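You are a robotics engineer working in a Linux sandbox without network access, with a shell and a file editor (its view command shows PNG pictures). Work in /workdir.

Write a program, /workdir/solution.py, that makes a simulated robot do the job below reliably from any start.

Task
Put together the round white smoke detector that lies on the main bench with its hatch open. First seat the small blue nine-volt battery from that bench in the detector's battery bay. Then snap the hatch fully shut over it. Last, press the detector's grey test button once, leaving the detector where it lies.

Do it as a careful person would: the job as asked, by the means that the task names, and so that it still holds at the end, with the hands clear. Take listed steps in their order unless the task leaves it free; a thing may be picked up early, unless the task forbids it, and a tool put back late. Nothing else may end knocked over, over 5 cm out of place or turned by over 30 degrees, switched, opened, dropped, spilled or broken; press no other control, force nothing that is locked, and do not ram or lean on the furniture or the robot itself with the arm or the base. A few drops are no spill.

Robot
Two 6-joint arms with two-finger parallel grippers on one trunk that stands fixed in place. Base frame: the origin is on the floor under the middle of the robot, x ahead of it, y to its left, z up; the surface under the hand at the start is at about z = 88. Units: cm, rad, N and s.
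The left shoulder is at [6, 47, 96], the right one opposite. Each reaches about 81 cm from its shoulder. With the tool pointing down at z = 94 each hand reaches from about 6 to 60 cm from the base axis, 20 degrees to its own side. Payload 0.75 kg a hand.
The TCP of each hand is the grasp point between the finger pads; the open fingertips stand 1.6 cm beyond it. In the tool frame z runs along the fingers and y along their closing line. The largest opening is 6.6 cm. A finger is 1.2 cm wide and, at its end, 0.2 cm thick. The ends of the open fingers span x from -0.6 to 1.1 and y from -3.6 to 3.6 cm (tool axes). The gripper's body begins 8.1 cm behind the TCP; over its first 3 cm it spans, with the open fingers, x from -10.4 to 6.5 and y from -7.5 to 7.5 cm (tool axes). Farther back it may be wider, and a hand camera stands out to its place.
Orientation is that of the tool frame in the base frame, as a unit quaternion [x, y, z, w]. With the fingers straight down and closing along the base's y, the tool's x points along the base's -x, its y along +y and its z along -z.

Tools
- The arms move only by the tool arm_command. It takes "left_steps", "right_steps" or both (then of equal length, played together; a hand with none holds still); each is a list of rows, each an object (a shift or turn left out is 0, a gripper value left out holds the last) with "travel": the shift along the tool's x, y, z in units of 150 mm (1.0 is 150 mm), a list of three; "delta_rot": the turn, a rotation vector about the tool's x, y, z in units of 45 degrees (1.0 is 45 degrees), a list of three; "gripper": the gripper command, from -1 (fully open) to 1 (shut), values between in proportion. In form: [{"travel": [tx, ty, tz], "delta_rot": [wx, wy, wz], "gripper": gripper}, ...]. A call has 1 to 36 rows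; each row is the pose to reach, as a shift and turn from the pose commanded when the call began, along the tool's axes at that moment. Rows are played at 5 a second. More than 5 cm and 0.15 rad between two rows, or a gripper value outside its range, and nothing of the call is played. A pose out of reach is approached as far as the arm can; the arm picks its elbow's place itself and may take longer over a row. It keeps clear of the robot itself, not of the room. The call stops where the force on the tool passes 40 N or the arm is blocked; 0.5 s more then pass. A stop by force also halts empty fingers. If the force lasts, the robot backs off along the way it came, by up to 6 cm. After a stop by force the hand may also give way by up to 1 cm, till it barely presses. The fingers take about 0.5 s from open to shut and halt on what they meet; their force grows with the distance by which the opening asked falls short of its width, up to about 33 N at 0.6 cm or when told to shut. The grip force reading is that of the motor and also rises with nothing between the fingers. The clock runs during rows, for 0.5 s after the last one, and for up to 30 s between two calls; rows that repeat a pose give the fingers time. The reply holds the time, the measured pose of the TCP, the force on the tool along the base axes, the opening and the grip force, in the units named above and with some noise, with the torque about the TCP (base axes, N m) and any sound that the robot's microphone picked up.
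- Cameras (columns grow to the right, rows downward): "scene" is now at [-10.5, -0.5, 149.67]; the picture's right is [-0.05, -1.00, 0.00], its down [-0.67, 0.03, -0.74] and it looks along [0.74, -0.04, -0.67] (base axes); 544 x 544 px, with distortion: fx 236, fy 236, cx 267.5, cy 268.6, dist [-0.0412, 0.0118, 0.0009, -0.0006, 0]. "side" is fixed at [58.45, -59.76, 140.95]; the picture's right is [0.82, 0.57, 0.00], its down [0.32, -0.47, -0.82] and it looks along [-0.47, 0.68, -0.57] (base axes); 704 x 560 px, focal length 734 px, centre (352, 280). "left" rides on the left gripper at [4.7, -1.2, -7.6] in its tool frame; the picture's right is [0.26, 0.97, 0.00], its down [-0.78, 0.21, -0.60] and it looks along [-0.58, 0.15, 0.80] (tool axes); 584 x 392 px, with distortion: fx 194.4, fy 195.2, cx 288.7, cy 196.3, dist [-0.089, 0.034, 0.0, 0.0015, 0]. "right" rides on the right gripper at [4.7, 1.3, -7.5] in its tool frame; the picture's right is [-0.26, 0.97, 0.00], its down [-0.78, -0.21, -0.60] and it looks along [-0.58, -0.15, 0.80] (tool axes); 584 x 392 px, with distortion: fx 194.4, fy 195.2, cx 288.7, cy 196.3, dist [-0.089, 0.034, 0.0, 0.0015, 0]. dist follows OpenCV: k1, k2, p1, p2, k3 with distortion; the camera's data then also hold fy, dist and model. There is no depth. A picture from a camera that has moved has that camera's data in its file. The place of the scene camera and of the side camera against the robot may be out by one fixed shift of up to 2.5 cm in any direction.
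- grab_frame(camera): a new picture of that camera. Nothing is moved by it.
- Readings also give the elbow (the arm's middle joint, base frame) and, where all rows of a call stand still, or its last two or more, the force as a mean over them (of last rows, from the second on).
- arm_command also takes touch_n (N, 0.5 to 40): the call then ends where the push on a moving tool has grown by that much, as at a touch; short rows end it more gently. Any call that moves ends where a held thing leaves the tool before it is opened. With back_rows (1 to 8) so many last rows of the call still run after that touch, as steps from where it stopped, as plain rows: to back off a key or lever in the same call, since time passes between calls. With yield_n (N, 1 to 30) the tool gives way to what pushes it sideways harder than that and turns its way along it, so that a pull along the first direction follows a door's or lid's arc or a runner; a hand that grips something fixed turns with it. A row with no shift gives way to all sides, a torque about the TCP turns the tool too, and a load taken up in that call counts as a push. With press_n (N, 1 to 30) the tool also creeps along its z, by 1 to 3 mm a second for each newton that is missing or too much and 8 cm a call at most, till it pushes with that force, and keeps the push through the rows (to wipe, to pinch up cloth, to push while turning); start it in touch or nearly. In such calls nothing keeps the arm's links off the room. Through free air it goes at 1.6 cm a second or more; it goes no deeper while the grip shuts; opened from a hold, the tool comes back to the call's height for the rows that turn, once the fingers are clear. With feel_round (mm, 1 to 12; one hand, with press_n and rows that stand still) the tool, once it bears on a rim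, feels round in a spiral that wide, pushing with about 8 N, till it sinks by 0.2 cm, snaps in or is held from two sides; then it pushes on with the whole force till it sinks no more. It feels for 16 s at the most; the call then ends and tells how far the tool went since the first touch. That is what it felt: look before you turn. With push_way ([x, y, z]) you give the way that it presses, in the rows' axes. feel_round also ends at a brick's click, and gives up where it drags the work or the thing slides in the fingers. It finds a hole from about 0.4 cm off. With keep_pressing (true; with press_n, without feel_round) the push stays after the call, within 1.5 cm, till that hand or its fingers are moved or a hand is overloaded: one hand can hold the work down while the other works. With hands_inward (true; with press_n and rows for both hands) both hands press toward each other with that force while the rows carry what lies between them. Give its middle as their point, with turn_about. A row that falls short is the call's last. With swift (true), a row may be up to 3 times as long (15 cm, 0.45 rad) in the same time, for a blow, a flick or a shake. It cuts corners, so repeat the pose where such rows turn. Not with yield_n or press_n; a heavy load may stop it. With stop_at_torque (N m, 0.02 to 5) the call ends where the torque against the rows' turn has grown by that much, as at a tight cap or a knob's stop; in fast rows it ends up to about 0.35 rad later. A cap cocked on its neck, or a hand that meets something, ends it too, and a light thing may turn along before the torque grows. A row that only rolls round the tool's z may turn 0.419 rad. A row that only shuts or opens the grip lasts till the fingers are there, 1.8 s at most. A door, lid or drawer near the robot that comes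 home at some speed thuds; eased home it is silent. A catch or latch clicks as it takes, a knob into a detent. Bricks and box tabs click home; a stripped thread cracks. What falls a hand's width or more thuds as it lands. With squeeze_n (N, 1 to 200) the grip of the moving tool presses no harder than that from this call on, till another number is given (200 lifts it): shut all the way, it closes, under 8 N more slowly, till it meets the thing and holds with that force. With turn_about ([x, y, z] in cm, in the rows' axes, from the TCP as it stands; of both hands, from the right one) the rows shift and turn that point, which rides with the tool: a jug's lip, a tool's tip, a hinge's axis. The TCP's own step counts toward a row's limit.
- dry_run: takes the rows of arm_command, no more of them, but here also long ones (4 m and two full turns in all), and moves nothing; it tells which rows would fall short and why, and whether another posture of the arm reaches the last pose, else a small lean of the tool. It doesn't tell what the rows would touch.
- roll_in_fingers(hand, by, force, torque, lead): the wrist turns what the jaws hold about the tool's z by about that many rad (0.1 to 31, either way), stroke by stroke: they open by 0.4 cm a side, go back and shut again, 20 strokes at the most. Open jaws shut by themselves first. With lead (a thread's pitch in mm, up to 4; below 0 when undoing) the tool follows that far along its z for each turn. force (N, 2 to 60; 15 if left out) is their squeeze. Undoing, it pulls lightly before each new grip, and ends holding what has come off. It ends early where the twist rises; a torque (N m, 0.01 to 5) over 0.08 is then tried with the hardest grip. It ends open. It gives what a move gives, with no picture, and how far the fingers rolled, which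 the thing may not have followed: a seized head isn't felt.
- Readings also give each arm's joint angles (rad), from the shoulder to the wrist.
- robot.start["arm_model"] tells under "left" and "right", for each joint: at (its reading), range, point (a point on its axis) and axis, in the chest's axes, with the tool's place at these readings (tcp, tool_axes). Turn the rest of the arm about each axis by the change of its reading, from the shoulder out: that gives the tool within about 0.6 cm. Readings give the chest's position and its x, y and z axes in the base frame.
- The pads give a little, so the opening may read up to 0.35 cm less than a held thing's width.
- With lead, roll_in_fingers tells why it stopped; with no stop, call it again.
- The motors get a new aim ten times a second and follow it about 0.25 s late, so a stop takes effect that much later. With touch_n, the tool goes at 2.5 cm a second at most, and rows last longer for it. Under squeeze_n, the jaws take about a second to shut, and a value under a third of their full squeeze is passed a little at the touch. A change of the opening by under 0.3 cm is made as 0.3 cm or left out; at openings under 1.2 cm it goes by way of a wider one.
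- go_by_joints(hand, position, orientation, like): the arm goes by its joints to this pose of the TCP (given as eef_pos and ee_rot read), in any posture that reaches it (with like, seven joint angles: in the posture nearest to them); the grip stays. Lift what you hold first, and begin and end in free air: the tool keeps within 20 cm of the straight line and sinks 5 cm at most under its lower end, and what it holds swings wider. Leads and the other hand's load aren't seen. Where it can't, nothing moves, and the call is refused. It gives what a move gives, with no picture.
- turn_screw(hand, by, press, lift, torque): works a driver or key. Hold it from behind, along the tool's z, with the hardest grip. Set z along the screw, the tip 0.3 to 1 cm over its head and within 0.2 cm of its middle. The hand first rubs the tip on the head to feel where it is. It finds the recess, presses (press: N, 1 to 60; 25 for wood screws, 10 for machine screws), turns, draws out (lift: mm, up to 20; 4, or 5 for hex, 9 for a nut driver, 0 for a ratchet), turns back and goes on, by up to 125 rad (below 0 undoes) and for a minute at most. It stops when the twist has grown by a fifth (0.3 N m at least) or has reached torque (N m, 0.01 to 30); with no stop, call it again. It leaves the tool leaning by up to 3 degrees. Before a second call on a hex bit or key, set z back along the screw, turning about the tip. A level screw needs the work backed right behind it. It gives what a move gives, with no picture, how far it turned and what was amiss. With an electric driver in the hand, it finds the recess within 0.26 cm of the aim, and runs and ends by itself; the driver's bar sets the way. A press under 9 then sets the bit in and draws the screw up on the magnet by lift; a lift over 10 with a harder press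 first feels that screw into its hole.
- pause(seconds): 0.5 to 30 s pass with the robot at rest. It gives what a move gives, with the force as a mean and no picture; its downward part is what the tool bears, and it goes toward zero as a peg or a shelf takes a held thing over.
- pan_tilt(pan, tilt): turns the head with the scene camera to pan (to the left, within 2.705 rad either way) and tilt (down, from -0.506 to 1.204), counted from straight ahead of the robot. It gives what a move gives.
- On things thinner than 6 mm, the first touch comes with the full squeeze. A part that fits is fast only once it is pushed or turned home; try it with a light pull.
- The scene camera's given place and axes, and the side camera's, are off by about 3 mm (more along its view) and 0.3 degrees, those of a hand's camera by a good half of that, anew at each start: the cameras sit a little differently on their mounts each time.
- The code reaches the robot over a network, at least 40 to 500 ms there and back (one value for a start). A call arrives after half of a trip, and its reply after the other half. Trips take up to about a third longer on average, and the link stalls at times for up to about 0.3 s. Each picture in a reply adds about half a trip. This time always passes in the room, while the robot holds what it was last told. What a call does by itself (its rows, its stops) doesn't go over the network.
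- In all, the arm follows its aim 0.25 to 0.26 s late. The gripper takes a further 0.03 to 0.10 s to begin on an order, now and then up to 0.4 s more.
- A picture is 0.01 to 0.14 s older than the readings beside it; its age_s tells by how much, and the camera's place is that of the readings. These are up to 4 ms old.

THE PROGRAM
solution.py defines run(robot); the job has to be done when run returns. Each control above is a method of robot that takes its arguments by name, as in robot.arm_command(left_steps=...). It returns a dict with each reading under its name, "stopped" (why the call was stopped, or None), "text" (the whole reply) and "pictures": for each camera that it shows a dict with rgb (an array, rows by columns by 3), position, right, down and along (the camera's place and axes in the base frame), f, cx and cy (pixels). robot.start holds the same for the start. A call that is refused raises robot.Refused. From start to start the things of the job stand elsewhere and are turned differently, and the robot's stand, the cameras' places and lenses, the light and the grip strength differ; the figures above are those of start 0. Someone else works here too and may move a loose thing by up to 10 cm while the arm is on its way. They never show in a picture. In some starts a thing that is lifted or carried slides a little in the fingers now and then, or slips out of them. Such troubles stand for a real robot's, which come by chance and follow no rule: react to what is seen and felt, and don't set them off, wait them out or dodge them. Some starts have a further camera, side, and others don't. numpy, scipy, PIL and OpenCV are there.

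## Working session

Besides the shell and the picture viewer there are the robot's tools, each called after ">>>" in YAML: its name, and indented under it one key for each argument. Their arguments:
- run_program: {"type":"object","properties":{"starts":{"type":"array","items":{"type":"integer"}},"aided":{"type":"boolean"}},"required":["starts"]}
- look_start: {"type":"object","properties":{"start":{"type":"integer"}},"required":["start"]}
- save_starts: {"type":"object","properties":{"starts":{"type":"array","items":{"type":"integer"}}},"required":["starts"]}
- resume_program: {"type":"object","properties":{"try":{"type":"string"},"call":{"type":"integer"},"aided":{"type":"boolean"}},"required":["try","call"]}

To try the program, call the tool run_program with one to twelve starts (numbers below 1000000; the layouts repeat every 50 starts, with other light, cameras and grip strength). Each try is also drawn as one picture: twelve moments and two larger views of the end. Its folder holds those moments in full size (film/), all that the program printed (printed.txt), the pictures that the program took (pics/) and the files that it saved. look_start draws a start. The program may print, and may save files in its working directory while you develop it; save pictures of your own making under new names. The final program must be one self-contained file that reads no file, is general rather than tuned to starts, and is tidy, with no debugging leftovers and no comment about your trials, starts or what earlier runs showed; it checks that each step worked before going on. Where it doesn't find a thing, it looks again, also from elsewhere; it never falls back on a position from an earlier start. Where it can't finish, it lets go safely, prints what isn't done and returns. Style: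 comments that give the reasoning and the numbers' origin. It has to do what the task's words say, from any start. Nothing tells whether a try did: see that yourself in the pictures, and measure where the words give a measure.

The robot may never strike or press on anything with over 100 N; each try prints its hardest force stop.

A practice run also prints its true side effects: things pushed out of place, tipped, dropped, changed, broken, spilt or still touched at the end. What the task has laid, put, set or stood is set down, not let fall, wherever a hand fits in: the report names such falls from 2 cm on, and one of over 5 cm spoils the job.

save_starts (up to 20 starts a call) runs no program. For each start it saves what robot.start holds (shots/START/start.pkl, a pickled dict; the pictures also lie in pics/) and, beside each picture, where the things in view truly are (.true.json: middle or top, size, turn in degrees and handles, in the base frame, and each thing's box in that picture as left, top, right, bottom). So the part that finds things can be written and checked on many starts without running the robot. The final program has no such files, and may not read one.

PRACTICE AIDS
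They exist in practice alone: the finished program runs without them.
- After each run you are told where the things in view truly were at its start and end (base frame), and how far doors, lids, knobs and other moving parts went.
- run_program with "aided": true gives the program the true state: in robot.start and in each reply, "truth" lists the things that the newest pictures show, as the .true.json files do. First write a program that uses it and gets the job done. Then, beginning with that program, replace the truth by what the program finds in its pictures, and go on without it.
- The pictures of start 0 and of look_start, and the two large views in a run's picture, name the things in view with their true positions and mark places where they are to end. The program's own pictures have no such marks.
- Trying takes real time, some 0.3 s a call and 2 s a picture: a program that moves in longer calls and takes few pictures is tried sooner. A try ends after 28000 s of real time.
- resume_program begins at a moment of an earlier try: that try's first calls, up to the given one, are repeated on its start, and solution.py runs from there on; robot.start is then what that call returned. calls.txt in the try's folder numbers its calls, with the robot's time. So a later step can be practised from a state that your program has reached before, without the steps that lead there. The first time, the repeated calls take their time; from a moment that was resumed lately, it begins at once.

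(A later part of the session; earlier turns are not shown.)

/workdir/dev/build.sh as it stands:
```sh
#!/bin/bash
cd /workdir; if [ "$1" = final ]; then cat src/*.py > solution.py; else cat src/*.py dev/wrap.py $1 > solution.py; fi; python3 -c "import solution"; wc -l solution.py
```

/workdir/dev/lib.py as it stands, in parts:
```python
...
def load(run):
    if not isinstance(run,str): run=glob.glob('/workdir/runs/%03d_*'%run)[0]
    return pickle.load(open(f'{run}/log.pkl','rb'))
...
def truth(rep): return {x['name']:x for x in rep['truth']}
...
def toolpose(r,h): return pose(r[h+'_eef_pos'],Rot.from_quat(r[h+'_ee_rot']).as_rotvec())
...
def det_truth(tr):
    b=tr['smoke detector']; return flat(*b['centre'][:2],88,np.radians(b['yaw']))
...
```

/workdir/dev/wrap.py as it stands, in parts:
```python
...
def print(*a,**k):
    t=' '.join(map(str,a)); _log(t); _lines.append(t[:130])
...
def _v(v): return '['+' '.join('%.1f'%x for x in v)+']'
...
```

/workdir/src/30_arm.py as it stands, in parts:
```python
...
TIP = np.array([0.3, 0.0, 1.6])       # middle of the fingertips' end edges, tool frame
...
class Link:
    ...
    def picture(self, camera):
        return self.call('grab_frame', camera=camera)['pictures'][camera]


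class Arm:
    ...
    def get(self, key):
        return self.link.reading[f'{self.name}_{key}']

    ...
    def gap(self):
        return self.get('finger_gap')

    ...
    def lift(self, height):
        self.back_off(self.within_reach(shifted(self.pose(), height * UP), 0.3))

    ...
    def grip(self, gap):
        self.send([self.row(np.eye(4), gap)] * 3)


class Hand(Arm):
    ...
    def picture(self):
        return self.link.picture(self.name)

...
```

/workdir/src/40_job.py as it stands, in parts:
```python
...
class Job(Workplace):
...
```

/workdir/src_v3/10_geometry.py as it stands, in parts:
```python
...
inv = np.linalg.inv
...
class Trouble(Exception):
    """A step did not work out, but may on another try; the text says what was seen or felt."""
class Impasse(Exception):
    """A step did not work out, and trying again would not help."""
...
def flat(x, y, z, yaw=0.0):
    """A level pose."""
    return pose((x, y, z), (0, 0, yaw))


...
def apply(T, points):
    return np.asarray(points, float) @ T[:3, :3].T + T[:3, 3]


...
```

>>> run_program:
  starts: [28,31,36,51,52,57,60,65,66,71,72,80]
  aided: true

```text
start 28: the program ran to its end; ended at 165 s after 71 calls; force stops 0; side effects: none; picture: runs/022_start28/film.png
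truly, at the start (base frame, cm): nine-volt battery middle [39.0, -10.3, 88.8], turned 164.0 degrees; detector battery bay top [33.0, 4.9, 89.2], turned -90.0 degrees; battery hatch middle [36.1, 5.0, 94.8], turned to 105.0 degrees (shut 0.0, open 105.0); detector test button middle [38.0, 6.0, 92.2], slid to -0.0 (shut 0.0, open 0.4); battery contact springs middle [33.0, 2.5, 90.2], slid to -0.0 (shut 0.0, open 0.5); smoke detector middle [35.0, 5.0, 89.8], turned -90.0 degrees; marked drawer front middle [59.0, 7.0, 90.1], turned -90.0 degrees; filled trim board middle [55.0, -25.0, 88.9], turned -88.0 degrees
truly, at the end (base frame, cm): nine-volt battery middle [32.8, 5.3, 90.0], turned -91.0 degrees; detector battery bay top [33.0, 5.2, 89.2], turned -91.0 degrees; battery hatch middle [32.1, 5.3, 91.6], turned to -0.0 degrees (shut 0.0, open 105.0); detector test button middle [38.1, 6.2, 92.2], slid to -0.0 (shut 0.0, open 0.4); smoke detector middle [35.0, 5.2, 89.8], turned -91.0 degrees; mitred return piece middle [52.0, -45.0, 88.9], turned -90.0 degrees; battery contact springs middle [33.0, 2.7, 90.2], slid to 0.08 (shut 0.0, open 0.5); freshly filled sample board middle [30.0, -63.0, 88.9], turned -93.0 degrees; filled trim board middle [55.0, -25.0, 88.9], turned -88.0 degrees; mitred return piece middle [52.0, -52.5, 88.9], turned -85.0 degrees
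truly, parts that move: battery hatch turns from 0 (shut) to 105 (open) degrees: 105 at the start, -0 to 105 on the way, -0 at the end; detector test button slides from 0 (shut) to 4 (open) mm: -0 at the start, -0 to 4 on the way, -0 at the end; battery contact springs slides from 0 (shut) to 5 (open) mm: -0 at the start, -0 to 0.8 on the way, 0.8 at the end; glue gun trigger slides from 0 (shut) to 9 (open) mm: -0 at the start, -0 to -0 on the way, -0 at the end; glue gun switch turns from -25 (shut) to 25 (open) degrees: -25 at the start, -25 to -25 on the way, -25 at the end; middle runner screw slides from 0 (shut) to 14 (open) mm: 0 at the start, 0 to 0 on the way, 0 at the end
#61 shut_hatch click
#68 press_button click
Done: the battery is seated, the hatch is shut and the test button has been pressed.
END calls 71 pictures 24 clock [165.1] cpu 20

start 31: the program ran to its end; ended at 121 s after 56 calls; force stops 0; side effects: none; picture: runs/022_start31/film.png
truly, at the start (base frame, cm): nine-volt battery middle [36.4, -25.2, 88.8], turned -125.0 degrees; detector battery bay top [33.0, 4.9, 89.2], turned -90.0 degrees; battery hatch middle [36.1, 5.0, 94.8], turned to 105.0 degrees (shut 0.0, open 105.0); detector test button middle [38.0, 6.0, 92.2], slid to -0.0 (shut 0.0, open 0.4); battery contact springs middle [33.0, 2.5, 90.2], slid to -0.0 (shut 0.0, open 0.5); smoke detector middle [35.0, 5.0, 89.8], turned -90.0 degrees; marked drawer front middle [59.0, 7.0, 90.1], turned -90.0 degrees; filled trim board middle [55.0, -25.0, 88.9], turned -88.0 degrees
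truly, at the end (base frame, cm): nine-volt battery middle [33.0, 5.0, 90.0], turned -91.0 degrees; detector battery bay top [33.0, 4.9, 89.2], turned -91.0 degrees; battery hatch middle [32.0, 5.0, 91.6], turned to -0.0 degrees (shut 0.0, open 105.0); detector test button middle [38.0, 5.9, 92.2], slid to -0.0 (shut 0.0, open 0.4); mitred return piece middle [52.0, -45.0, 88.9], turned -90.0 degrees; smoke detector middle [35.0, 5.0, 89.8], turned -91.0 degrees; freshly filled sample board middle [30.0, -63.0, 88.9], turned -93.0 degrees; battery contact springs middle [33.0, 2.4, 90.2], slid to 0.08 (shut 0.0, open 0.5); filled trim board middle [55.0, -25.0, 88.9], turned -88.0 degrees; mitred return piece middle [52.0, -52.5, 88.9], turned -85.0 degrees
truly, parts that move: battery hatch turns from 0 (shut) to 105 (open) degrees: 105 at the start, -0 to 105 on the way, -0 at the end; detector test button slides from 0 (shut) to 4 (open) mm: -0 at the start, -0 to 4 on the way, -0 at the end; battery contact springs slides from 0 (shut) to 5 (open) mm: -0 at the start, -0 to 0.8 on the way, 0.8 at the end; glue gun switch turns from -25 (shut) to 25 (open) degrees: -25 at the start, -25 to -25 on the way, -25 at the end; glue gun trigger slides from 0 (shut) to 9 (open) mm: -0 at the start, -0 to -0 on the way, -0 at the end; right runner screw slides from 0 (shut) to 14 (open) mm: 14 at the start, 14 to 14 on the way, 14 at the end; middle runner screw slides from 0 (shut) to 14 (open) mm: 0 at the start, 0 to 0 on the way, 0 at the end; left runner screw slides from 0 (shut) to 14 (open) mm: 0 at the start, 0 to 0 on the way, 0 at the end
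#46 shut_hatch click
#53 press_button click
Done: the battery is seated, the hatch is shut and the test button has been pressed.
END calls 56 pictures 19 clock [120.5] cpu 14

start 36: the program ran to its end; ended at 185 s after 103 calls; force stops 0; side effects: none; picture: runs/022_start36/film.png
truly, at the start (base frame, cm): nine-volt battery middle [33.5, -14.2, 88.8], turned -88.0 degrees; detector battery bay top [38.0, 14.9, 89.2], turned -90.0 degrees; battery hatch middle [41.1, 15.0, 94.8], turned to 105.0 degrees (shut 0.0, open 105.0); detector test button middle [43.0, 16.0, 92.2], slid to -0.0 (shut 0.0, open 0.4); battery contact springs middle [38.0, 12.5, 90.2], slid to -0.0 (shut 0.0, open 0.5); smoke detector middle [40.0, 15.0, 89.8], turned -90.0 degrees; marked drawer front middle [64.0, 17.0, 90.1], turned -90.0 degrees; filled trim board middle [60.0, -15.0, 88.9], turned -88.0 degrees; middle runner screw middle [64.0, 55.0, 91.0], slid to 0.0 (shut 0.0, open 1.4)
truly, at the end (base frame, cm): nine-volt battery middle [37.8, 15.6, 90.0], turned -92.0 degrees; detector battery bay top [37.9, 15.4, 89.2], turned -92.0 degrees; battery hatch middle [36.9, 15.6, 91.6], turned to -0.0 degrees (shut 0.0, open 105.0); detector test button middle [42.9, 16.4, 92.2], slid to -0.0 (shut 0.0, open 0.4); freshly filled sample board middle [35.0, -53.0, 88.9], turned -93.0 degrees; smoke detector middle [39.9, 15.5, 89.8], turned -92.0 degrees; mitred return piece middle [57.0, -35.0, 88.9], turned -90.0 degrees; mitred return piece middle [57.0, -42.5, 88.9], turned -85.0 degrees; filled trim board middle [60.0, -15.0, 88.9], turned -88.0 degrees
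truly, parts that move: battery hatch turns from 0 (shut) to 105 (open) degrees: 105 at the start, -0 to 105 on the way, -0 at the end; detector test button slides from 0 (shut) to 4 (open) mm: -0 at the start, -0 to 4 on the way, -0 at the end; battery contact springs slides from 0 (shut) to 5 (open) mm: -0 at the start, -0 to 0.8 on the way, 0.8 at the end; middle runner screw slides from 0 (shut) to 14 (open) mm: 0 at the start, 0 to 0 on the way, 0 at the end
#41 insert stopped in row 9 (left hand): the held thing left the tool; the commanded pose is now the measured one the held thing l
Trying again: the battery has slipped from the fingers.
#55 pick stopped in row 5 (left hand): the held thing left the tool; the commanded pose is now the measured one the held thing lef
Trying again: the battery has slipped from the fingers.
#93 shut_hatch click
#100 press_button click
Done: the battery is seated, the hatch is shut and the test button has been pressed.
END calls 103 pictures 35 clock [184.9] cpu 26

start 51: the program ran to its end; ended at 135 s after 63 calls; force stops 0; side effects: none; picture: runs/022_start51/film.png
truly, at the start (base frame, cm): nine-volt battery middle [40.6, -30.7, 88.8], turned 88.0 degrees; detector battery bay top [43.0, -0.1, 89.2], turned -90.0 degrees; battery hatch middle [46.1, 0.0, 94.8], turned to 105.0 degrees (shut 0.0, open 105.0); detector test button middle [48.0, 1.0, 92.2], slid to -0.0 (shut 0.0, open 0.4); smoke detector middle [45.0, 0.0, 89.8], turned -90.0 degrees; filled trim board middle [65.0, -30.0, 88.9], turned -88.0 degrees
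truly, at the end (base frame, cm): nine-volt battery middle [42.6, -0.1, 90.0], turned -90.0 degrees; detector battery bay top [42.7, -0.2, 89.2], turned -90.0 degrees; battery hatch middle [41.7, -0.1, 91.6], turned to -0.0 degrees (shut 0.0, open 105.0); detector test button middle [47.7, 0.8, 92.2], slid to -0.0 (shut 0.0, open 0.4); freshly filled sample board middle [40.0, -68.0, 88.9], turned -93.0 degrees; smoke detector middle [44.7, -0.2, 89.8], turned -90.0 degrees; mitred return piece middle [62.0, -50.0, 88.9], turned -90.0 degrees; filled trim board middle [65.0, -30.0, 88.9], turned -88.0 degrees
truly, parts that move: battery hatch turns from 0 (shut) to 105 (open) degrees: 105 at the start, -0 to 105 on the way, -0 at the end; detector test button slides from 0 (shut) to 4 (open) mm: -0 at the start, -0 to 4 on the way, -0 at the end; glue gun switch turns from -25 (shut) to 25 (open) degrees: -25 at the start, -25 to -25 on the way, -25 at the end; glue gun trigger slides from 0 (shut) to 9 (open) mm: -0 at the start, -0 to -0 on the way, -0 at the end; battery contact springs slides from 0 (shut) to 5 (open) mm: -0 at the start, -0 to 0.8 on the way, 0.8 at the end; right runner screw slides from 0 (shut) to 14 (open) mm: 14 at the start, 14 to 14 on the way, 14 at the end
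Trying again: the battery is not where it was.
#52 shut_hatch click
#60 press_button click
Done: the battery is seated, the hatch is shut and the test button has been pressed.
END calls 63 pictures 21 clock [134.8] cpu 16

start 52: the program ran to its end; ended at 127 s after 58 calls; force stops 0; side effects: none; picture: runs/022_start52/film.png
truly, at the start (base frame, cm): nine-volt battery middle [46.6, -29.9, 88.8], turned 50.0 degrees; detector battery bay top [38.0, -0.1, 89.2], turned -90.0 degrees; battery hatch middle [41.1, 0.0, 94.8], turned to 105.0 degrees (shut 0.0, open 105.0); detector test button middle [43.0, 1.0, 92.2], slid to -0.0 (shut 0.0, open 0.4); battery contact springs middle [38.0, -2.5, 90.2], slid to -0.0 (shut 0.0, open 0.5); smoke detector middle [40.0, 0.0, 89.8], turned -90.0 degrees; filled trim board middle [60.0, -30.0, 88.9], turned -88.0 degrees; marked drawer front middle [64.0, 2.0, 90.1], turned -90.0 degrees
truly, at the end (base frame, cm): nine-volt battery middle [38.1, 0.3, 90.0], turned -90.0 degrees; detector battery bay top [38.1, 0.1, 89.2], turned -90.0 degrees; battery hatch middle [37.1, 0.2, 91.6], turned to -0.0 degrees (shut 0.0, open 105.0); detector test button middle [43.1, 1.2, 92.2], slid to -0.0 (shut 0.0, open 0.4); battery contact springs middle [38.1, -2.4, 90.2], slid to 0.08 (shut 0.0, open 0.5); filled trim board middle [60.0, -30.0, 88.9], turned -88.0 degrees; freshly filled sample board middle [35.0, -68.0, 88.9], turned -93.0 degrees; smoke detector middle [40.1, 0.2, 89.8], turned -90.0 degrees; mitred return piece middle [57.0, -50.0, 88.9], turned -90.0 degrees; mitred return piece middle [57.0, -57.5, 88.9], turned -85.0 degrees
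truly, parts that move: battery hatch turns from 0 (shut) to 105 (open) degrees: 105 at the start, -0 to 105 on the way, -0 at the end; detector test button slides from 0 (shut) to 4 (open) mm: -0 at the start, -0 to 4 on the way, -0 at the end; battery contact springs slides from 0 (shut) to 5 (open) mm: -0 at the start, -0 to 0.8 on the way, 0.8 at the end; glue gun switch turns from -25 (shut) to 25 (open) degrees: -25 at the start, -25 to -25 on the way, -25 at the end; glue gun trigger slides from 0 (shut) to 9 (open) mm: -0 at the start, -0 to -0 on the way, -0 at the end; heat gun trigger slides from 0 (shut) to 7 (open) mm: -0 at the start, -0 to -0 on the way, -0 at the end
#47 shut_hatch click
#55 press_button click
Done: the battery is seated, the hatch is shut and the test button has been pressed.
END calls 58 pictures 18 clock [126.5] cpu 12

start 57: the program ran to its end; ended at 190 s after 85 calls; force stops 0; side effects: none; picture: runs/022_start57/film.png
truly, at the start (base frame, cm): nine-volt battery middle [46.9, -12.6, 88.8], turned 93.0 degrees; detector battery bay top [43.0, 4.9, 89.2], turned -90.0 degrees; battery hatch middle [46.1, 5.0, 94.8], turned to 105.0 degrees (shut 0.0, open 105.0); detector test button middle [48.0, 6.0, 92.2], slid to -0.0 (shut 0.0, open 0.4); freshly filled sample board middle [40.0, -63.0, 88.9], turned -93.0 degrees; smoke detector middle [45.0, 5.0, 89.8], turned -90.0 degrees; glued casing on backer middle [41.0, -90.0, 89.5], turned -88.0 degrees; glued casing on backer middle [52.0, -90.0, 89.5], turned -90.0 degrees; sleeved cable splice middle [65.0, -70.0, 88.5], turned 4.0 degrees; sleeved cable splice middle [65.0, -65.0, 88.5], turned 0.0 degrees; mitred return piece middle [62.0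, -52.5, 88.9], turned -85.0 degrees; brad strip middle [65.0, -79.0, 88.1], turned -90.0 degrees; brad strip middle [65.0, -86.5, 88.1], turned -87.0 degrees; mitred return piece middle [62.0, -45.0, 88.9], turned -90.0 degrees; brad strip middle [65.0, -94.0, 88.1], turned -84.0 degrees; marked drawer front middle [69.0, 7.0, 90.1], turned -90.0 degrees
truly, at the end (base frame, cm): nine-volt battery middle [43.0, 5.4, 90.0], turned -91.0 degrees; detector battery bay top [43.0, 5.3, 89.2], turned -91.0 degrees; battery hatch middle [42.1, 5.4, 91.6], turned to -0.0 degrees (shut 0.0, open 105.0); detector test button middle [48.1, 6.4, 92.2], slid to -0.0 (shut 0.0, open 0.4); freshly filled sample board middle [40.0, -63.0, 88.9], turned -93.0 degrees; smoke detector middle [45.0, 5.4, 89.8], turned -91.0 degrees; mitred return piece middle [62.0, -45.0, 88.9], turned -90.0 degrees
truly, parts that move: battery hatch turns from 0 (shut) to 105 (open) degrees: 105 at the start, -0 to 105 on the way, -0 at the end; detector test button slides from 0 (shut) to 4 (open) mm: -0 at the start, -0 to 4 on the way, -0 at the end; battery contact springs slides from 0 (shut) to 5 (open) mm: -0 at the start, -0 to 0.8 on the way, 0.8 at the end; glue gun trigger slides from 0 (shut) to 9 (open) mm: -0 at the start, -0 to -0 on the way, -0 at the end; glue gun switch turns from -25 (shut) to 25 (open) degrees: -25 at the start, -25 to -25 on the way, -25 at the end
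#74 shut_hatch click
#82 press_button click
Done: the battery is seated, the hatch is shut and the test button has been pressed.
END calls 85 pictures 27 clock [189.7] cpu 20

start 60: the program ran to its end; ended at 110 s after 53 calls; force stops 0; side effects: none; picture: runs/022_start60/film.png
truly, at the start (base frame, cm): nine-volt battery middle [38.6, -11.6, 88.8], turned -110.0 degrees; detector battery bay top [38.0, -0.1, 89.2], turned -90.0 degrees; battery hatch middle [41.1, 0.0, 94.8], turned to 105.0 degrees (shut 0.0, open 105.0); detector test button middle [43.0, 1.0, 92.2], slid to -0.0 (shut 0.0, open 0.4); battery contact springs middle [38.0, -2.5, 90.2], slid to -0.0 (shut 0.0, open 0.5); smoke detector middle [40.0, 0.0, 89.8], turned -90.0 degrees; filled trim board middle [60.0, -30.0, 88.9], turned -88.0 degrees; marked drawer front middle [64.0, 2.0, 90.1], turned -90.0 degrees
truly, at the end (base frame, cm): nine-volt battery middle [38.1, 0.2, 90.0], turned -90.0 degrees; detector battery bay top [38.1, 0.1, 89.2], turned -90.0 degrees; battery hatch middle [37.1, 0.2, 91.6], turned to -0.0 degrees (shut 0.0, open 105.0); detector test button middle [43.1, 1.1, 92.2], slid to -0.0 (shut 0.0, open 0.4); battery contact springs middle [38.1, -2.4, 90.2], slid to 0.08 (shut 0.0, open 0.5); filled trim board middle [60.0, -30.0, 88.9], turned -88.0 degrees; freshly filled sample board middle [35.0, -68.0, 88.9], turned -93.0 degrees; smoke detector middle [40.1, 0.2, 89.8], turned -90.0 degrees; mitred return piece middle [57.0, -50.0, 88.9], turned -90.0 degrees; freshly glued block middle [31.0, 74.0, 90.5], turned -88.0 degrees
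truly, parts that move: battery hatch turns from 0 (shut) to 105 (open) degrees: 105 at the start, -0 to 105 on the way, -0 at the end; detector test button slides from 0 (shut) to 4 (open) mm: -0 at the start, -0 to 4 on the way, -0 at the end; battery contact springs slides from 0 (shut) to 5 (open) mm: -0 at the start, -0 to 0.8 on the way, 0.8 at the end; glue gun switch turns from -25 (shut) to 25 (open) degrees: -25 at the start, -25 to -25 on the way, -25 at the end; glue gun trigger slides from 0 (shut) to 9 (open) mm: -0 at the start, -0 to -0 on the way, -0 at the end
#42 shut_hatch click
#50 press_button click
Done: the battery is seated, the hatch is shut and the test button has been pressed.
END calls 53 pictures 17 clock [110.2] cpu 14

start 65: the program ran to its end; ended at 110 s after 55 calls; force stops 0; side effects: none; picture: runs/022_start65/film.png
truly, at the start (base frame, cm): nine-volt battery middle [29.8, -12.6, 88.8], turned -53.0 degrees; detector battery bay top [38.0, -0.1, 89.2], turned -90.0 degrees; battery hatch middle [41.1, 0.0, 94.8], turned to 105.0 degrees (shut 0.0, open 105.0); detector test button middle [43.0, 1.0, 92.2], slid to -0.0 (shut 0.0, open 0.4); battery contact springs middle [38.0, -2.5, 90.2], slid to -0.0 (shut 0.0, open 0.5); smoke detector middle [40.0, 0.0, 89.8], turned -90.0 degrees; filled trim board middle [60.0, -30.0, 88.9], turned -88.0 degrees; marked drawer front middle [64.0, 2.0, 90.1], turned -90.0 degrees
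truly, at the end (base frame, cm): nine-volt battery middle [37.9, -0.2, 90.0], turned -90.0 degrees; detector battery bay top [37.9, -0.3, 89.2], turned -90.0 degrees; battery hatch middle [36.9, -0.2, 91.6], turned to -0.0 degrees (shut 0.0, open 105.0); detector test button middle [42.8, 0.8, 92.2], slid to -0.0 (shut 0.0, open 0.4); battery contact springs middle [37.9, -2.8, 90.2], slid to 0.08 (shut 0.0, open 0.5); filled trim board middle [60.0, -30.0, 88.9], turned -88.0 degrees; smoke detector middle [39.9, -0.2, 89.8], turned -90.0 degrees; freshly filled sample board middle [35.0, -68.0, 88.9], turned -93.0 degrees; mitred return piece middle [57.0, -50.0, 88.9], turned -90.0 degrees; freshly glued block middle [31.0, 74.0, 90.5], turned -88.0 degrees
truly, parts that move: battery hatch turns from 0 (shut) to 105 (open) degrees: 105 at the start, -0 to 105 on the way, -0 at the end; detector test button slides from 0 (shut) to 4 (open) mm: -0 at the start, -0 to 4 on the way, -0 at the end; battery contact springs slides from 0 (shut) to 5 (open) mm: -0 at the start, -0 to 0.8 on the way, 0.8 at the end; glue gun switch turns from -25 (shut) to 25 (open) degrees: -25 at the start, -25 to -25 on the way, -25 at the end; glue gun trigger slides from 0 (shut) to 9 (open) mm: -0 at the start, -0 to -0 on the way, -0 at the end
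#44 shut_hatch click
#52 press_button click
Done: the battery is seated, the hatch is shut and the test button has been pressed.
END calls 55 pictures 18 clock [109.8] cpu 13

start 66: the program ran to its end; ended at 137 s after 63 calls; force stops 0; side effects: none; picture: runs/022_start66/film.png
truly, at the start (base frame, cm): nine-volt battery middle [32.5, -5.7, 88.8], turned -174.0 degrees; detector battery bay top [43.0, 4.9, 89.2], turned -90.0 degrees; battery hatch middle [46.1, 5.0, 94.8], turned to 105.0 degrees (shut 0.0, open 105.0); detector test button middle [48.0, 6.0, 92.2], slid to -0.0 (shut 0.0, open 0.4); battery contact springs middle [43.0, 2.5, 90.2], slid to -0.0 (shut 0.0, open 0.5); smoke detector middle [45.0, 5.0, 89.8], turned -90.0 degrees; marked drawer front middle [69.0, 7.0, 90.1], turned -90.0 degrees
truly, at the end (base frame, cm): nine-volt battery middle [43.0, 5.1, 90.0], turned -90.0 degrees; detector battery bay top [43.0, 5.0, 89.2], turned -90.0 degrees; battery hatch middle [42.0, 5.1, 91.6], turned to -0.0 degrees (shut 0.0, open 105.0); detector test button middle [48.0, 6.1, 92.2], slid to -0.0 (shut 0.0, open 0.4); freshly filled sample board middle [40.0, -63.0, 88.9], turned -93.0 degrees; smoke detector middle [45.0, 5.1, 89.8], turned -90.0 degrees; battery contact springs middle [43.0, 2.5, 90.2], slid to 0.08 (shut 0.0, open 0.5); mitred return piece middle [62.0, -45.0, 88.9], turned -90.0 degrees
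truly, parts that move: battery hatch turns from 0 (shut) to 105 (open) degrees: 105 at the start, -0 to 105 on the way, -0 at the end; detector test button slides from 0 (shut) to 4 (open) mm: -0 at the start, -0 to 4 on the way, -0 at the end; battery contact springs slides from 0 (shut) to 5 (open) mm: -0 at the start, -0 to 0.8 on the way, 0.8 at the end
#53 shut_hatch click
#60 press_button click
Done: the battery is seated, the hatch is shut and the test button has been pressed.
END calls 63 pictures 22 clock [137.2] cpu 17

start 71: the program ran to its end; ended at 135 s after 55 calls; force stops 0; side effects: none; picture: runs/022_start71/film.png
truly, at the start (base frame, cm): nine-volt battery middle [32.6, -15.5, 88.8], turned -4.0 degrees; detector battery bay top [33.0, 4.9, 89.2], turned -90.0 degrees; battery hatch middle [36.1, 5.0, 94.8], turned to 105.0 degrees (shut 0.0, open 105.0); detector test button middle [38.0, 6.0, 92.2], slid to -0.0 (shut 0.0, open 0.4); battery contact springs middle [33.0, 2.5, 90.2], slid to -0.0 (shut 0.0, open 0.5); smoke detector middle [35.0, 5.0, 89.8], turned -90.0 degrees; marked drawer front middle [59.0, 7.0, 90.1], turned -90.0 degrees; filled trim board middle [55.0, -25.0, 88.9], turned -88.0 degrees
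truly, at the end (base frame, cm): nine-volt battery middle [32.9, 5.1, 90.0], turned -90.0 degrees; detector battery bay top [33.0, 5.0, 89.2], turned -90.0 degrees; battery hatch middle [32.0, 5.1, 91.6], turned to -0.0 degrees (shut 0.0, open 105.0); detector test button middle [38.0, 6.1, 92.2], slid to -0.0 (shut 0.0, open 0.4); mitred return piece middle [52.0, -45.0, 88.9], turned -90.0 degrees; smoke detector middle [35.0, 5.1, 89.8], turned -90.0 degrees; freshly filled sample board middle [30.0, -63.0, 88.9], turned -93.0 degrees; battery contact springs middle [33.0, 2.5, 90.2], slid to 0.08 (shut 0.0, open 0.5); filled trim board middle [55.0, -25.0, 88.9], turned -88.0 degrees; mitred return piece middle [52.0, -52.5, 88.9], turned -85.0 degrees
truly, parts that move: battery hatch turns from 0 (shut) to 105 (open) degrees: 105 at the start, -0 to 105 on the way, -0 at the end; detector test button slides from 0 (shut) to 4 (open) mm: -0 at the start, -0 to 4 on the way, -0 at the end; battery contact springs slides from 0 (shut) to 5 (open) mm: -0 at the start, -0 to 0.8 on the way, 0.8 at the end; glue gun switch turns from -25 (shut) to 25 (open) degrees: -25 at the start, -25 to -25 on the way, -25 at the end; glue gun trigger slides from 0 (shut) to 9 (open) mm: -0 at the start, -0 to -0 on the way, -0 at the end; right runner screw slides from 0 (shut) to 14 (open) mm: 14 at the start, 14 to 14 on the way, 14 at the end
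#45 shut_hatch click
#52 press_button click
Done: the battery is seated, the hatch is shut and the test button has been pressed.
END calls 55 pictures 18 clock [134.6] cpu 12

start 72: the program ran to its end; ended at 156 s after 73 calls; force stops 0; side effects: none; picture: runs/022_start72/film.png
truly, at the start (base frame, cm): nine-volt battery middle [44.1, -12.6, 88.8], turned 91.0 degrees; detector battery bay top [43.0, 9.9, 89.2], turned -90.0 degrees; battery hatch middle [46.1, 10.0, 94.8], turned to 105.0 degrees (shut 0.0, open 105.0); detector test button middle [48.0, 11.0, 92.2], slid to -0.0 (shut 0.0, open 0.4); freshly filled sample board middle [40.0, -58.0, 88.9], turned -93.0 degrees; smoke detector middle [45.0, 10.0, 89.8], turned -90.0 degrees; glued casing on backer middle [41.0, -85.0, 89.5], turned -88.0 degrees; glued casing on backer middle [52.0, -85.0, 89.5], turned -90.0 degrees; sleeved cable splice middle [65.0, -65.0, 88.5], turned 4.0 degrees; brad strip middle [65.0, -74.0, 88.1], turned -90.0 degrees; sleeved cable splice middle [65.0, -60.0, 88.5], turned 0.0 degrees; mitred return piece middle [62.0, -47.5, 88.9], turned -85.0 degrees; brad strip middle [65.0, -81.5, 88.1], turned -87.0 degrees; brad strip middle [65.0, -89.0, 88.1], turned -84.0 degrees; mitred return piece middle [62.0, -40.0, 88.9], turned -90.0 degrees; marked drawer front middle [69.0, 12.0, 90.1], turned -90.0 degrees
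truly, at the end (base frame, cm): nine-volt battery middle [42.9, 10.3, 90.0], turned -91.0 degrees; detector battery bay top [42.8, 10.1, 89.2], turned -91.0 degrees; battery hatch middle [41.9, 10.3, 91.6], turned to -0.0 degrees (shut 0.0, open 105.0); detector test button middle [47.9, 11.2, 92.2], slid to -0.0 (shut 0.0, open 0.4); freshly filled sample board middle [40.0, -58.0, 88.9], turned -93.0 degrees; smoke detector middle [44.8, 10.2, 89.8], turned -91.0 degrees; mitred return piece middle [62.0, -40.0, 88.9], turned -90.0 degrees; mitred return piece middle [62.0, -47.5, 88.9], turned -85.0 degrees
truly, parts that move: battery hatch turns from 0 (shut) to 105 (open) degrees: 105 at the start, -0 to 105 on the way, -0 at the end; detector test button slides from 0 (shut) to 4 (open) mm: -0 at the start, -0 to 4 on the way, -0 at the end; battery contact springs slides from 0 (shut) to 5 (open) mm: -0 at the start, -0 to 0.8 on the way, 0.8 at the end; glue gun trigger slides from 0 (shut) to 9 (open) mm: -0 at the start, -0 to -0 on the way, -0 at the end; glue gun switch turns from -25 (shut) to 25 (open) degrees: -25 at the start, -25 to -25 on the way, -25 at the end
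#63 shut_hatch click
#70 press_button click
Done: the battery is seated, the hatch is shut and the test button has been pressed.
END calls 73 pictures 24 clock [156.4] cpu 18

start 80: the program ran to its end; ended at 118 s after 56 calls; force stops 0; side effects: none; picture: runs/022_start80/film.png
truly, at the start (base frame, cm): nine-volt battery middle [51.3, -10.6, 88.8], turned -26.0 degrees; detector battery bay top [43.0, -0.1, 89.2], turned -90.0 degrees; battery hatch middle [46.1, 0.0, 94.8], turned to 105.0 degrees (shut 0.0, open 105.0); detector test button middle [48.0, 1.0, 92.2], slid to -0.0 (shut 0.0, open 0.4); smoke detector middle [45.0, 0.0, 89.8], turned -90.0 degrees; filled trim board middle [65.0, -30.0, 88.9], turned -88.0 degrees
truly, at the end (base frame, cm): nine-volt battery middle [42.9, 0.0, 90.0], turned -90.0 degrees; detector battery bay top [42.9, -0.1, 89.2], turned -90.0 degrees; battery hatch middle [41.9, 0.0, 91.6], turned to -0.0 degrees (shut 0.0, open 105.0); detector test button middle [47.9, 1.0, 92.2], slid to -0.0 (shut 0.0, open 0.4); freshly filled sample board middle [40.0, -68.0, 88.9], turned -93.0 degrees; smoke detector middle [44.9, 0.0, 89.8], turned -90.0 degrees
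truly, parts that move: battery hatch turns from 0 (shut) to 105 (open) degrees: 105 at the start, -0 to 105 on the way, -0 at the end; detector test button slides from 0 (shut) to 4 (open) mm: -0 at the start, -0 to 4 on the way, -0 at the end; glue gun switch turns from -25 (shut) to 25 (open) degrees: -25 at the start, -25 to -25 on the way, -25 at the end; glue gun trigger slides from 0 (shut) to 9 (open) mm: -0 at the start, -0 to -0 on the way, -0 at the end; battery contact springs slides from 0 (shut) to 5 (open) mm: -0 at the start, -0 to 0.8 on the way, 0.8 at the end
#46 shut_hatch click
#53 press_button click
Done: the battery is seated, the hatch is shut and the test button has been pressed.
END calls 56 pictures 19 clock [118.0] cpu 15
```

```bash
cd /workdir && cat > dev/t6.py <<'E'
exec(open('/workdir/dev/lib.py').read())
N=0
for d in sorted(glob.glob('/workdir/runs/0*')):
    r=int(d.split('/')[-1][:3])
    if r<int(sys.argv[1]): continue
    try: st,log=load(d)
    except Exception: continue
    if not any(t=='pick' for _,t,_,_ in log): continue
    N+=1; tr={}; early=0; t0=None
    for i,(name,tag,k,rep) in enumerate(log):
        before=dict(tr)
        if 'truth' in rep: tr.update(truth(rep))
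        if 'detector test button' in tr and tag not in('press_button','') and tr['detector test button']['now']>0.02 and t0 is None: early+=1
        if tag=='press_button': t0=i
        if rep.get('stopped') and 'left the tool' in rep['stopped'] and tr:
            D=inv(det_truth(tr)); b=tr['nine-volt battery']; h='left' if 'left_steps' in k else 'right'
            nxt=[truth(x[3])['nine-volt battery'] for x in log[i+1:i+6] if 'truth' in x[3] and 'nine-volt battery' in truth(x[3])]
            print(d[-11:],i+1,tag,rep['stopped'][11:18],'of',len(k[h+'_steps']),'tip',apply(D@toolpose(rep,h),TIP),'bat',apply(D,b['centre']),b['tilt'],'then',[(apply(D,x['centre']),x['tilt']) for x in nxt[-1:]])
    if early: print(d,'EARLY')
print(N)
E
python3 dev/t6.py 8
```

```text
013_start14 44 insert row 5 ( of 14 tip [ 0.52 -7.26  5.01] bat [ 0.4 -8.6  0.8] 0 then [(array([ 0.4, -8.6,  0.8]), 0)]
014_start15 19 pick row 5 ( of 5 tip [ 11.49 -10.82   4.32] bat [ 12.6 -10.6   0.8] 0 then [(array([ 12.6, -10.6,   0.8]), 0)]
015_start15 48 insert row 7 ( of 15 tip [12.4  -6.96  4.49] bat [16.6 -6.3  0.8] 0 then [(array([16.6, -6.3,  0.8]), 0)]
/015_start5 23 set_down row 13  of 35 tip [16.76  2.39  3.85] bat [14.3  2.3  0.8] 0 then [(array([14.3,  2.3,  0.8]), 0)]
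/016_start3 18 pick row 5 ( of 5 tip [23.89  1.35  2.52] bat [24.   1.6  0.8] 0 then [(array([24. ,  1.6,  0.8]), 0)]
017_start17 20 set_down row 9 ( of 14 tip [20.7  -2.93  3.21] bat [23.  -1.6  0.8] 0 then [(array([23. , -1.6,  0.8]), 0)]
019_start22 39 pick row 5 ( of 5 tip [17.16 -4.3   3.09] bat [17.  -4.4  0.8] 0 then [(array([17. , -4.4,  0.8]), 0)]
019_start22 55 insert row 6 ( of 13 tip [10.36 -7.95  3.97] bat [13.6 -7.   0.8] 0 then [(array([13.6, -7. ,  0.8]), 0)]
019_start36 42 insert row 7 ( of 13 tip [ 8.69 -8.3   4.06] bat [11.8 -7.9  0.8] 0 then [(array([11.8, -7.9,  0.8]), 0)]
022_start36 41 insert row 9 ( of 13 tip [ 6.44 -9.12  4.75] bat [ 9.6 -8.8  0.8] 0 then [(array([ 9.6, -8.8,  0.8]), 0)]
022_start36 55 pick row 5 ( of 5 tip [ 9.74 -8.64  3.5 ] bat [ 9.2 -9.1  0.8] 0 then [(array([ 9.2, -9.1,  0.8]), 0)]
70
```

```bash
cd /workdir && cat > dev/x_drop.py <<'E'

import random
_carry=Job.carry
_state={'n':0}
def carry(self,goal,speed):
    rb=self.link.robot
    rel=inv(self.detector)@goal
    if rb.tag=='insert' and abs(rel[1,3]+2)<0.1 and rel[2,3]>5 and _state['n']<DROPS:
        seed=int(abs(rb.start['left_ft_force'][0]*977+rb.start['right_ft_force'][1]*131+rb.start['right_ft_force'][2]*1777)*10)+_state['n']
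        y=random.Random(seed).uniform(-7.2,-2.4); _state['n']+=1
        _carry(self,self.detector@flat(0.3,y,5.12),speed)
        at=(inv(self.detector)@self.battery)[:3,3]
        self.hand.grip(self.hand.gap()+0.5); self.held=None
        self.hand.lift(1.0); self.hand.picture()
        b=rb.truth['nine-volt battery']; d=rb.truth['smoke detector']
        print('DROP at',_v(at),'->',_v(apply(inv(flat(*d['centre'][:2],88,np.radians(d['yaw']))),b['centre'])),'yaw',b['yaw']-d['yaw'],'tilt',b['tilt'])
        if b['tilt']>STOP_TILT: raise Impasse('test over')
        raise Trouble('slipped')
    return _carry(self,goal,speed)
Job.carry=carry
DROPS=2; STOP_TILT=60
E
dev/build.sh dev/x_drop.py
```

```text
1605 solution.py
```

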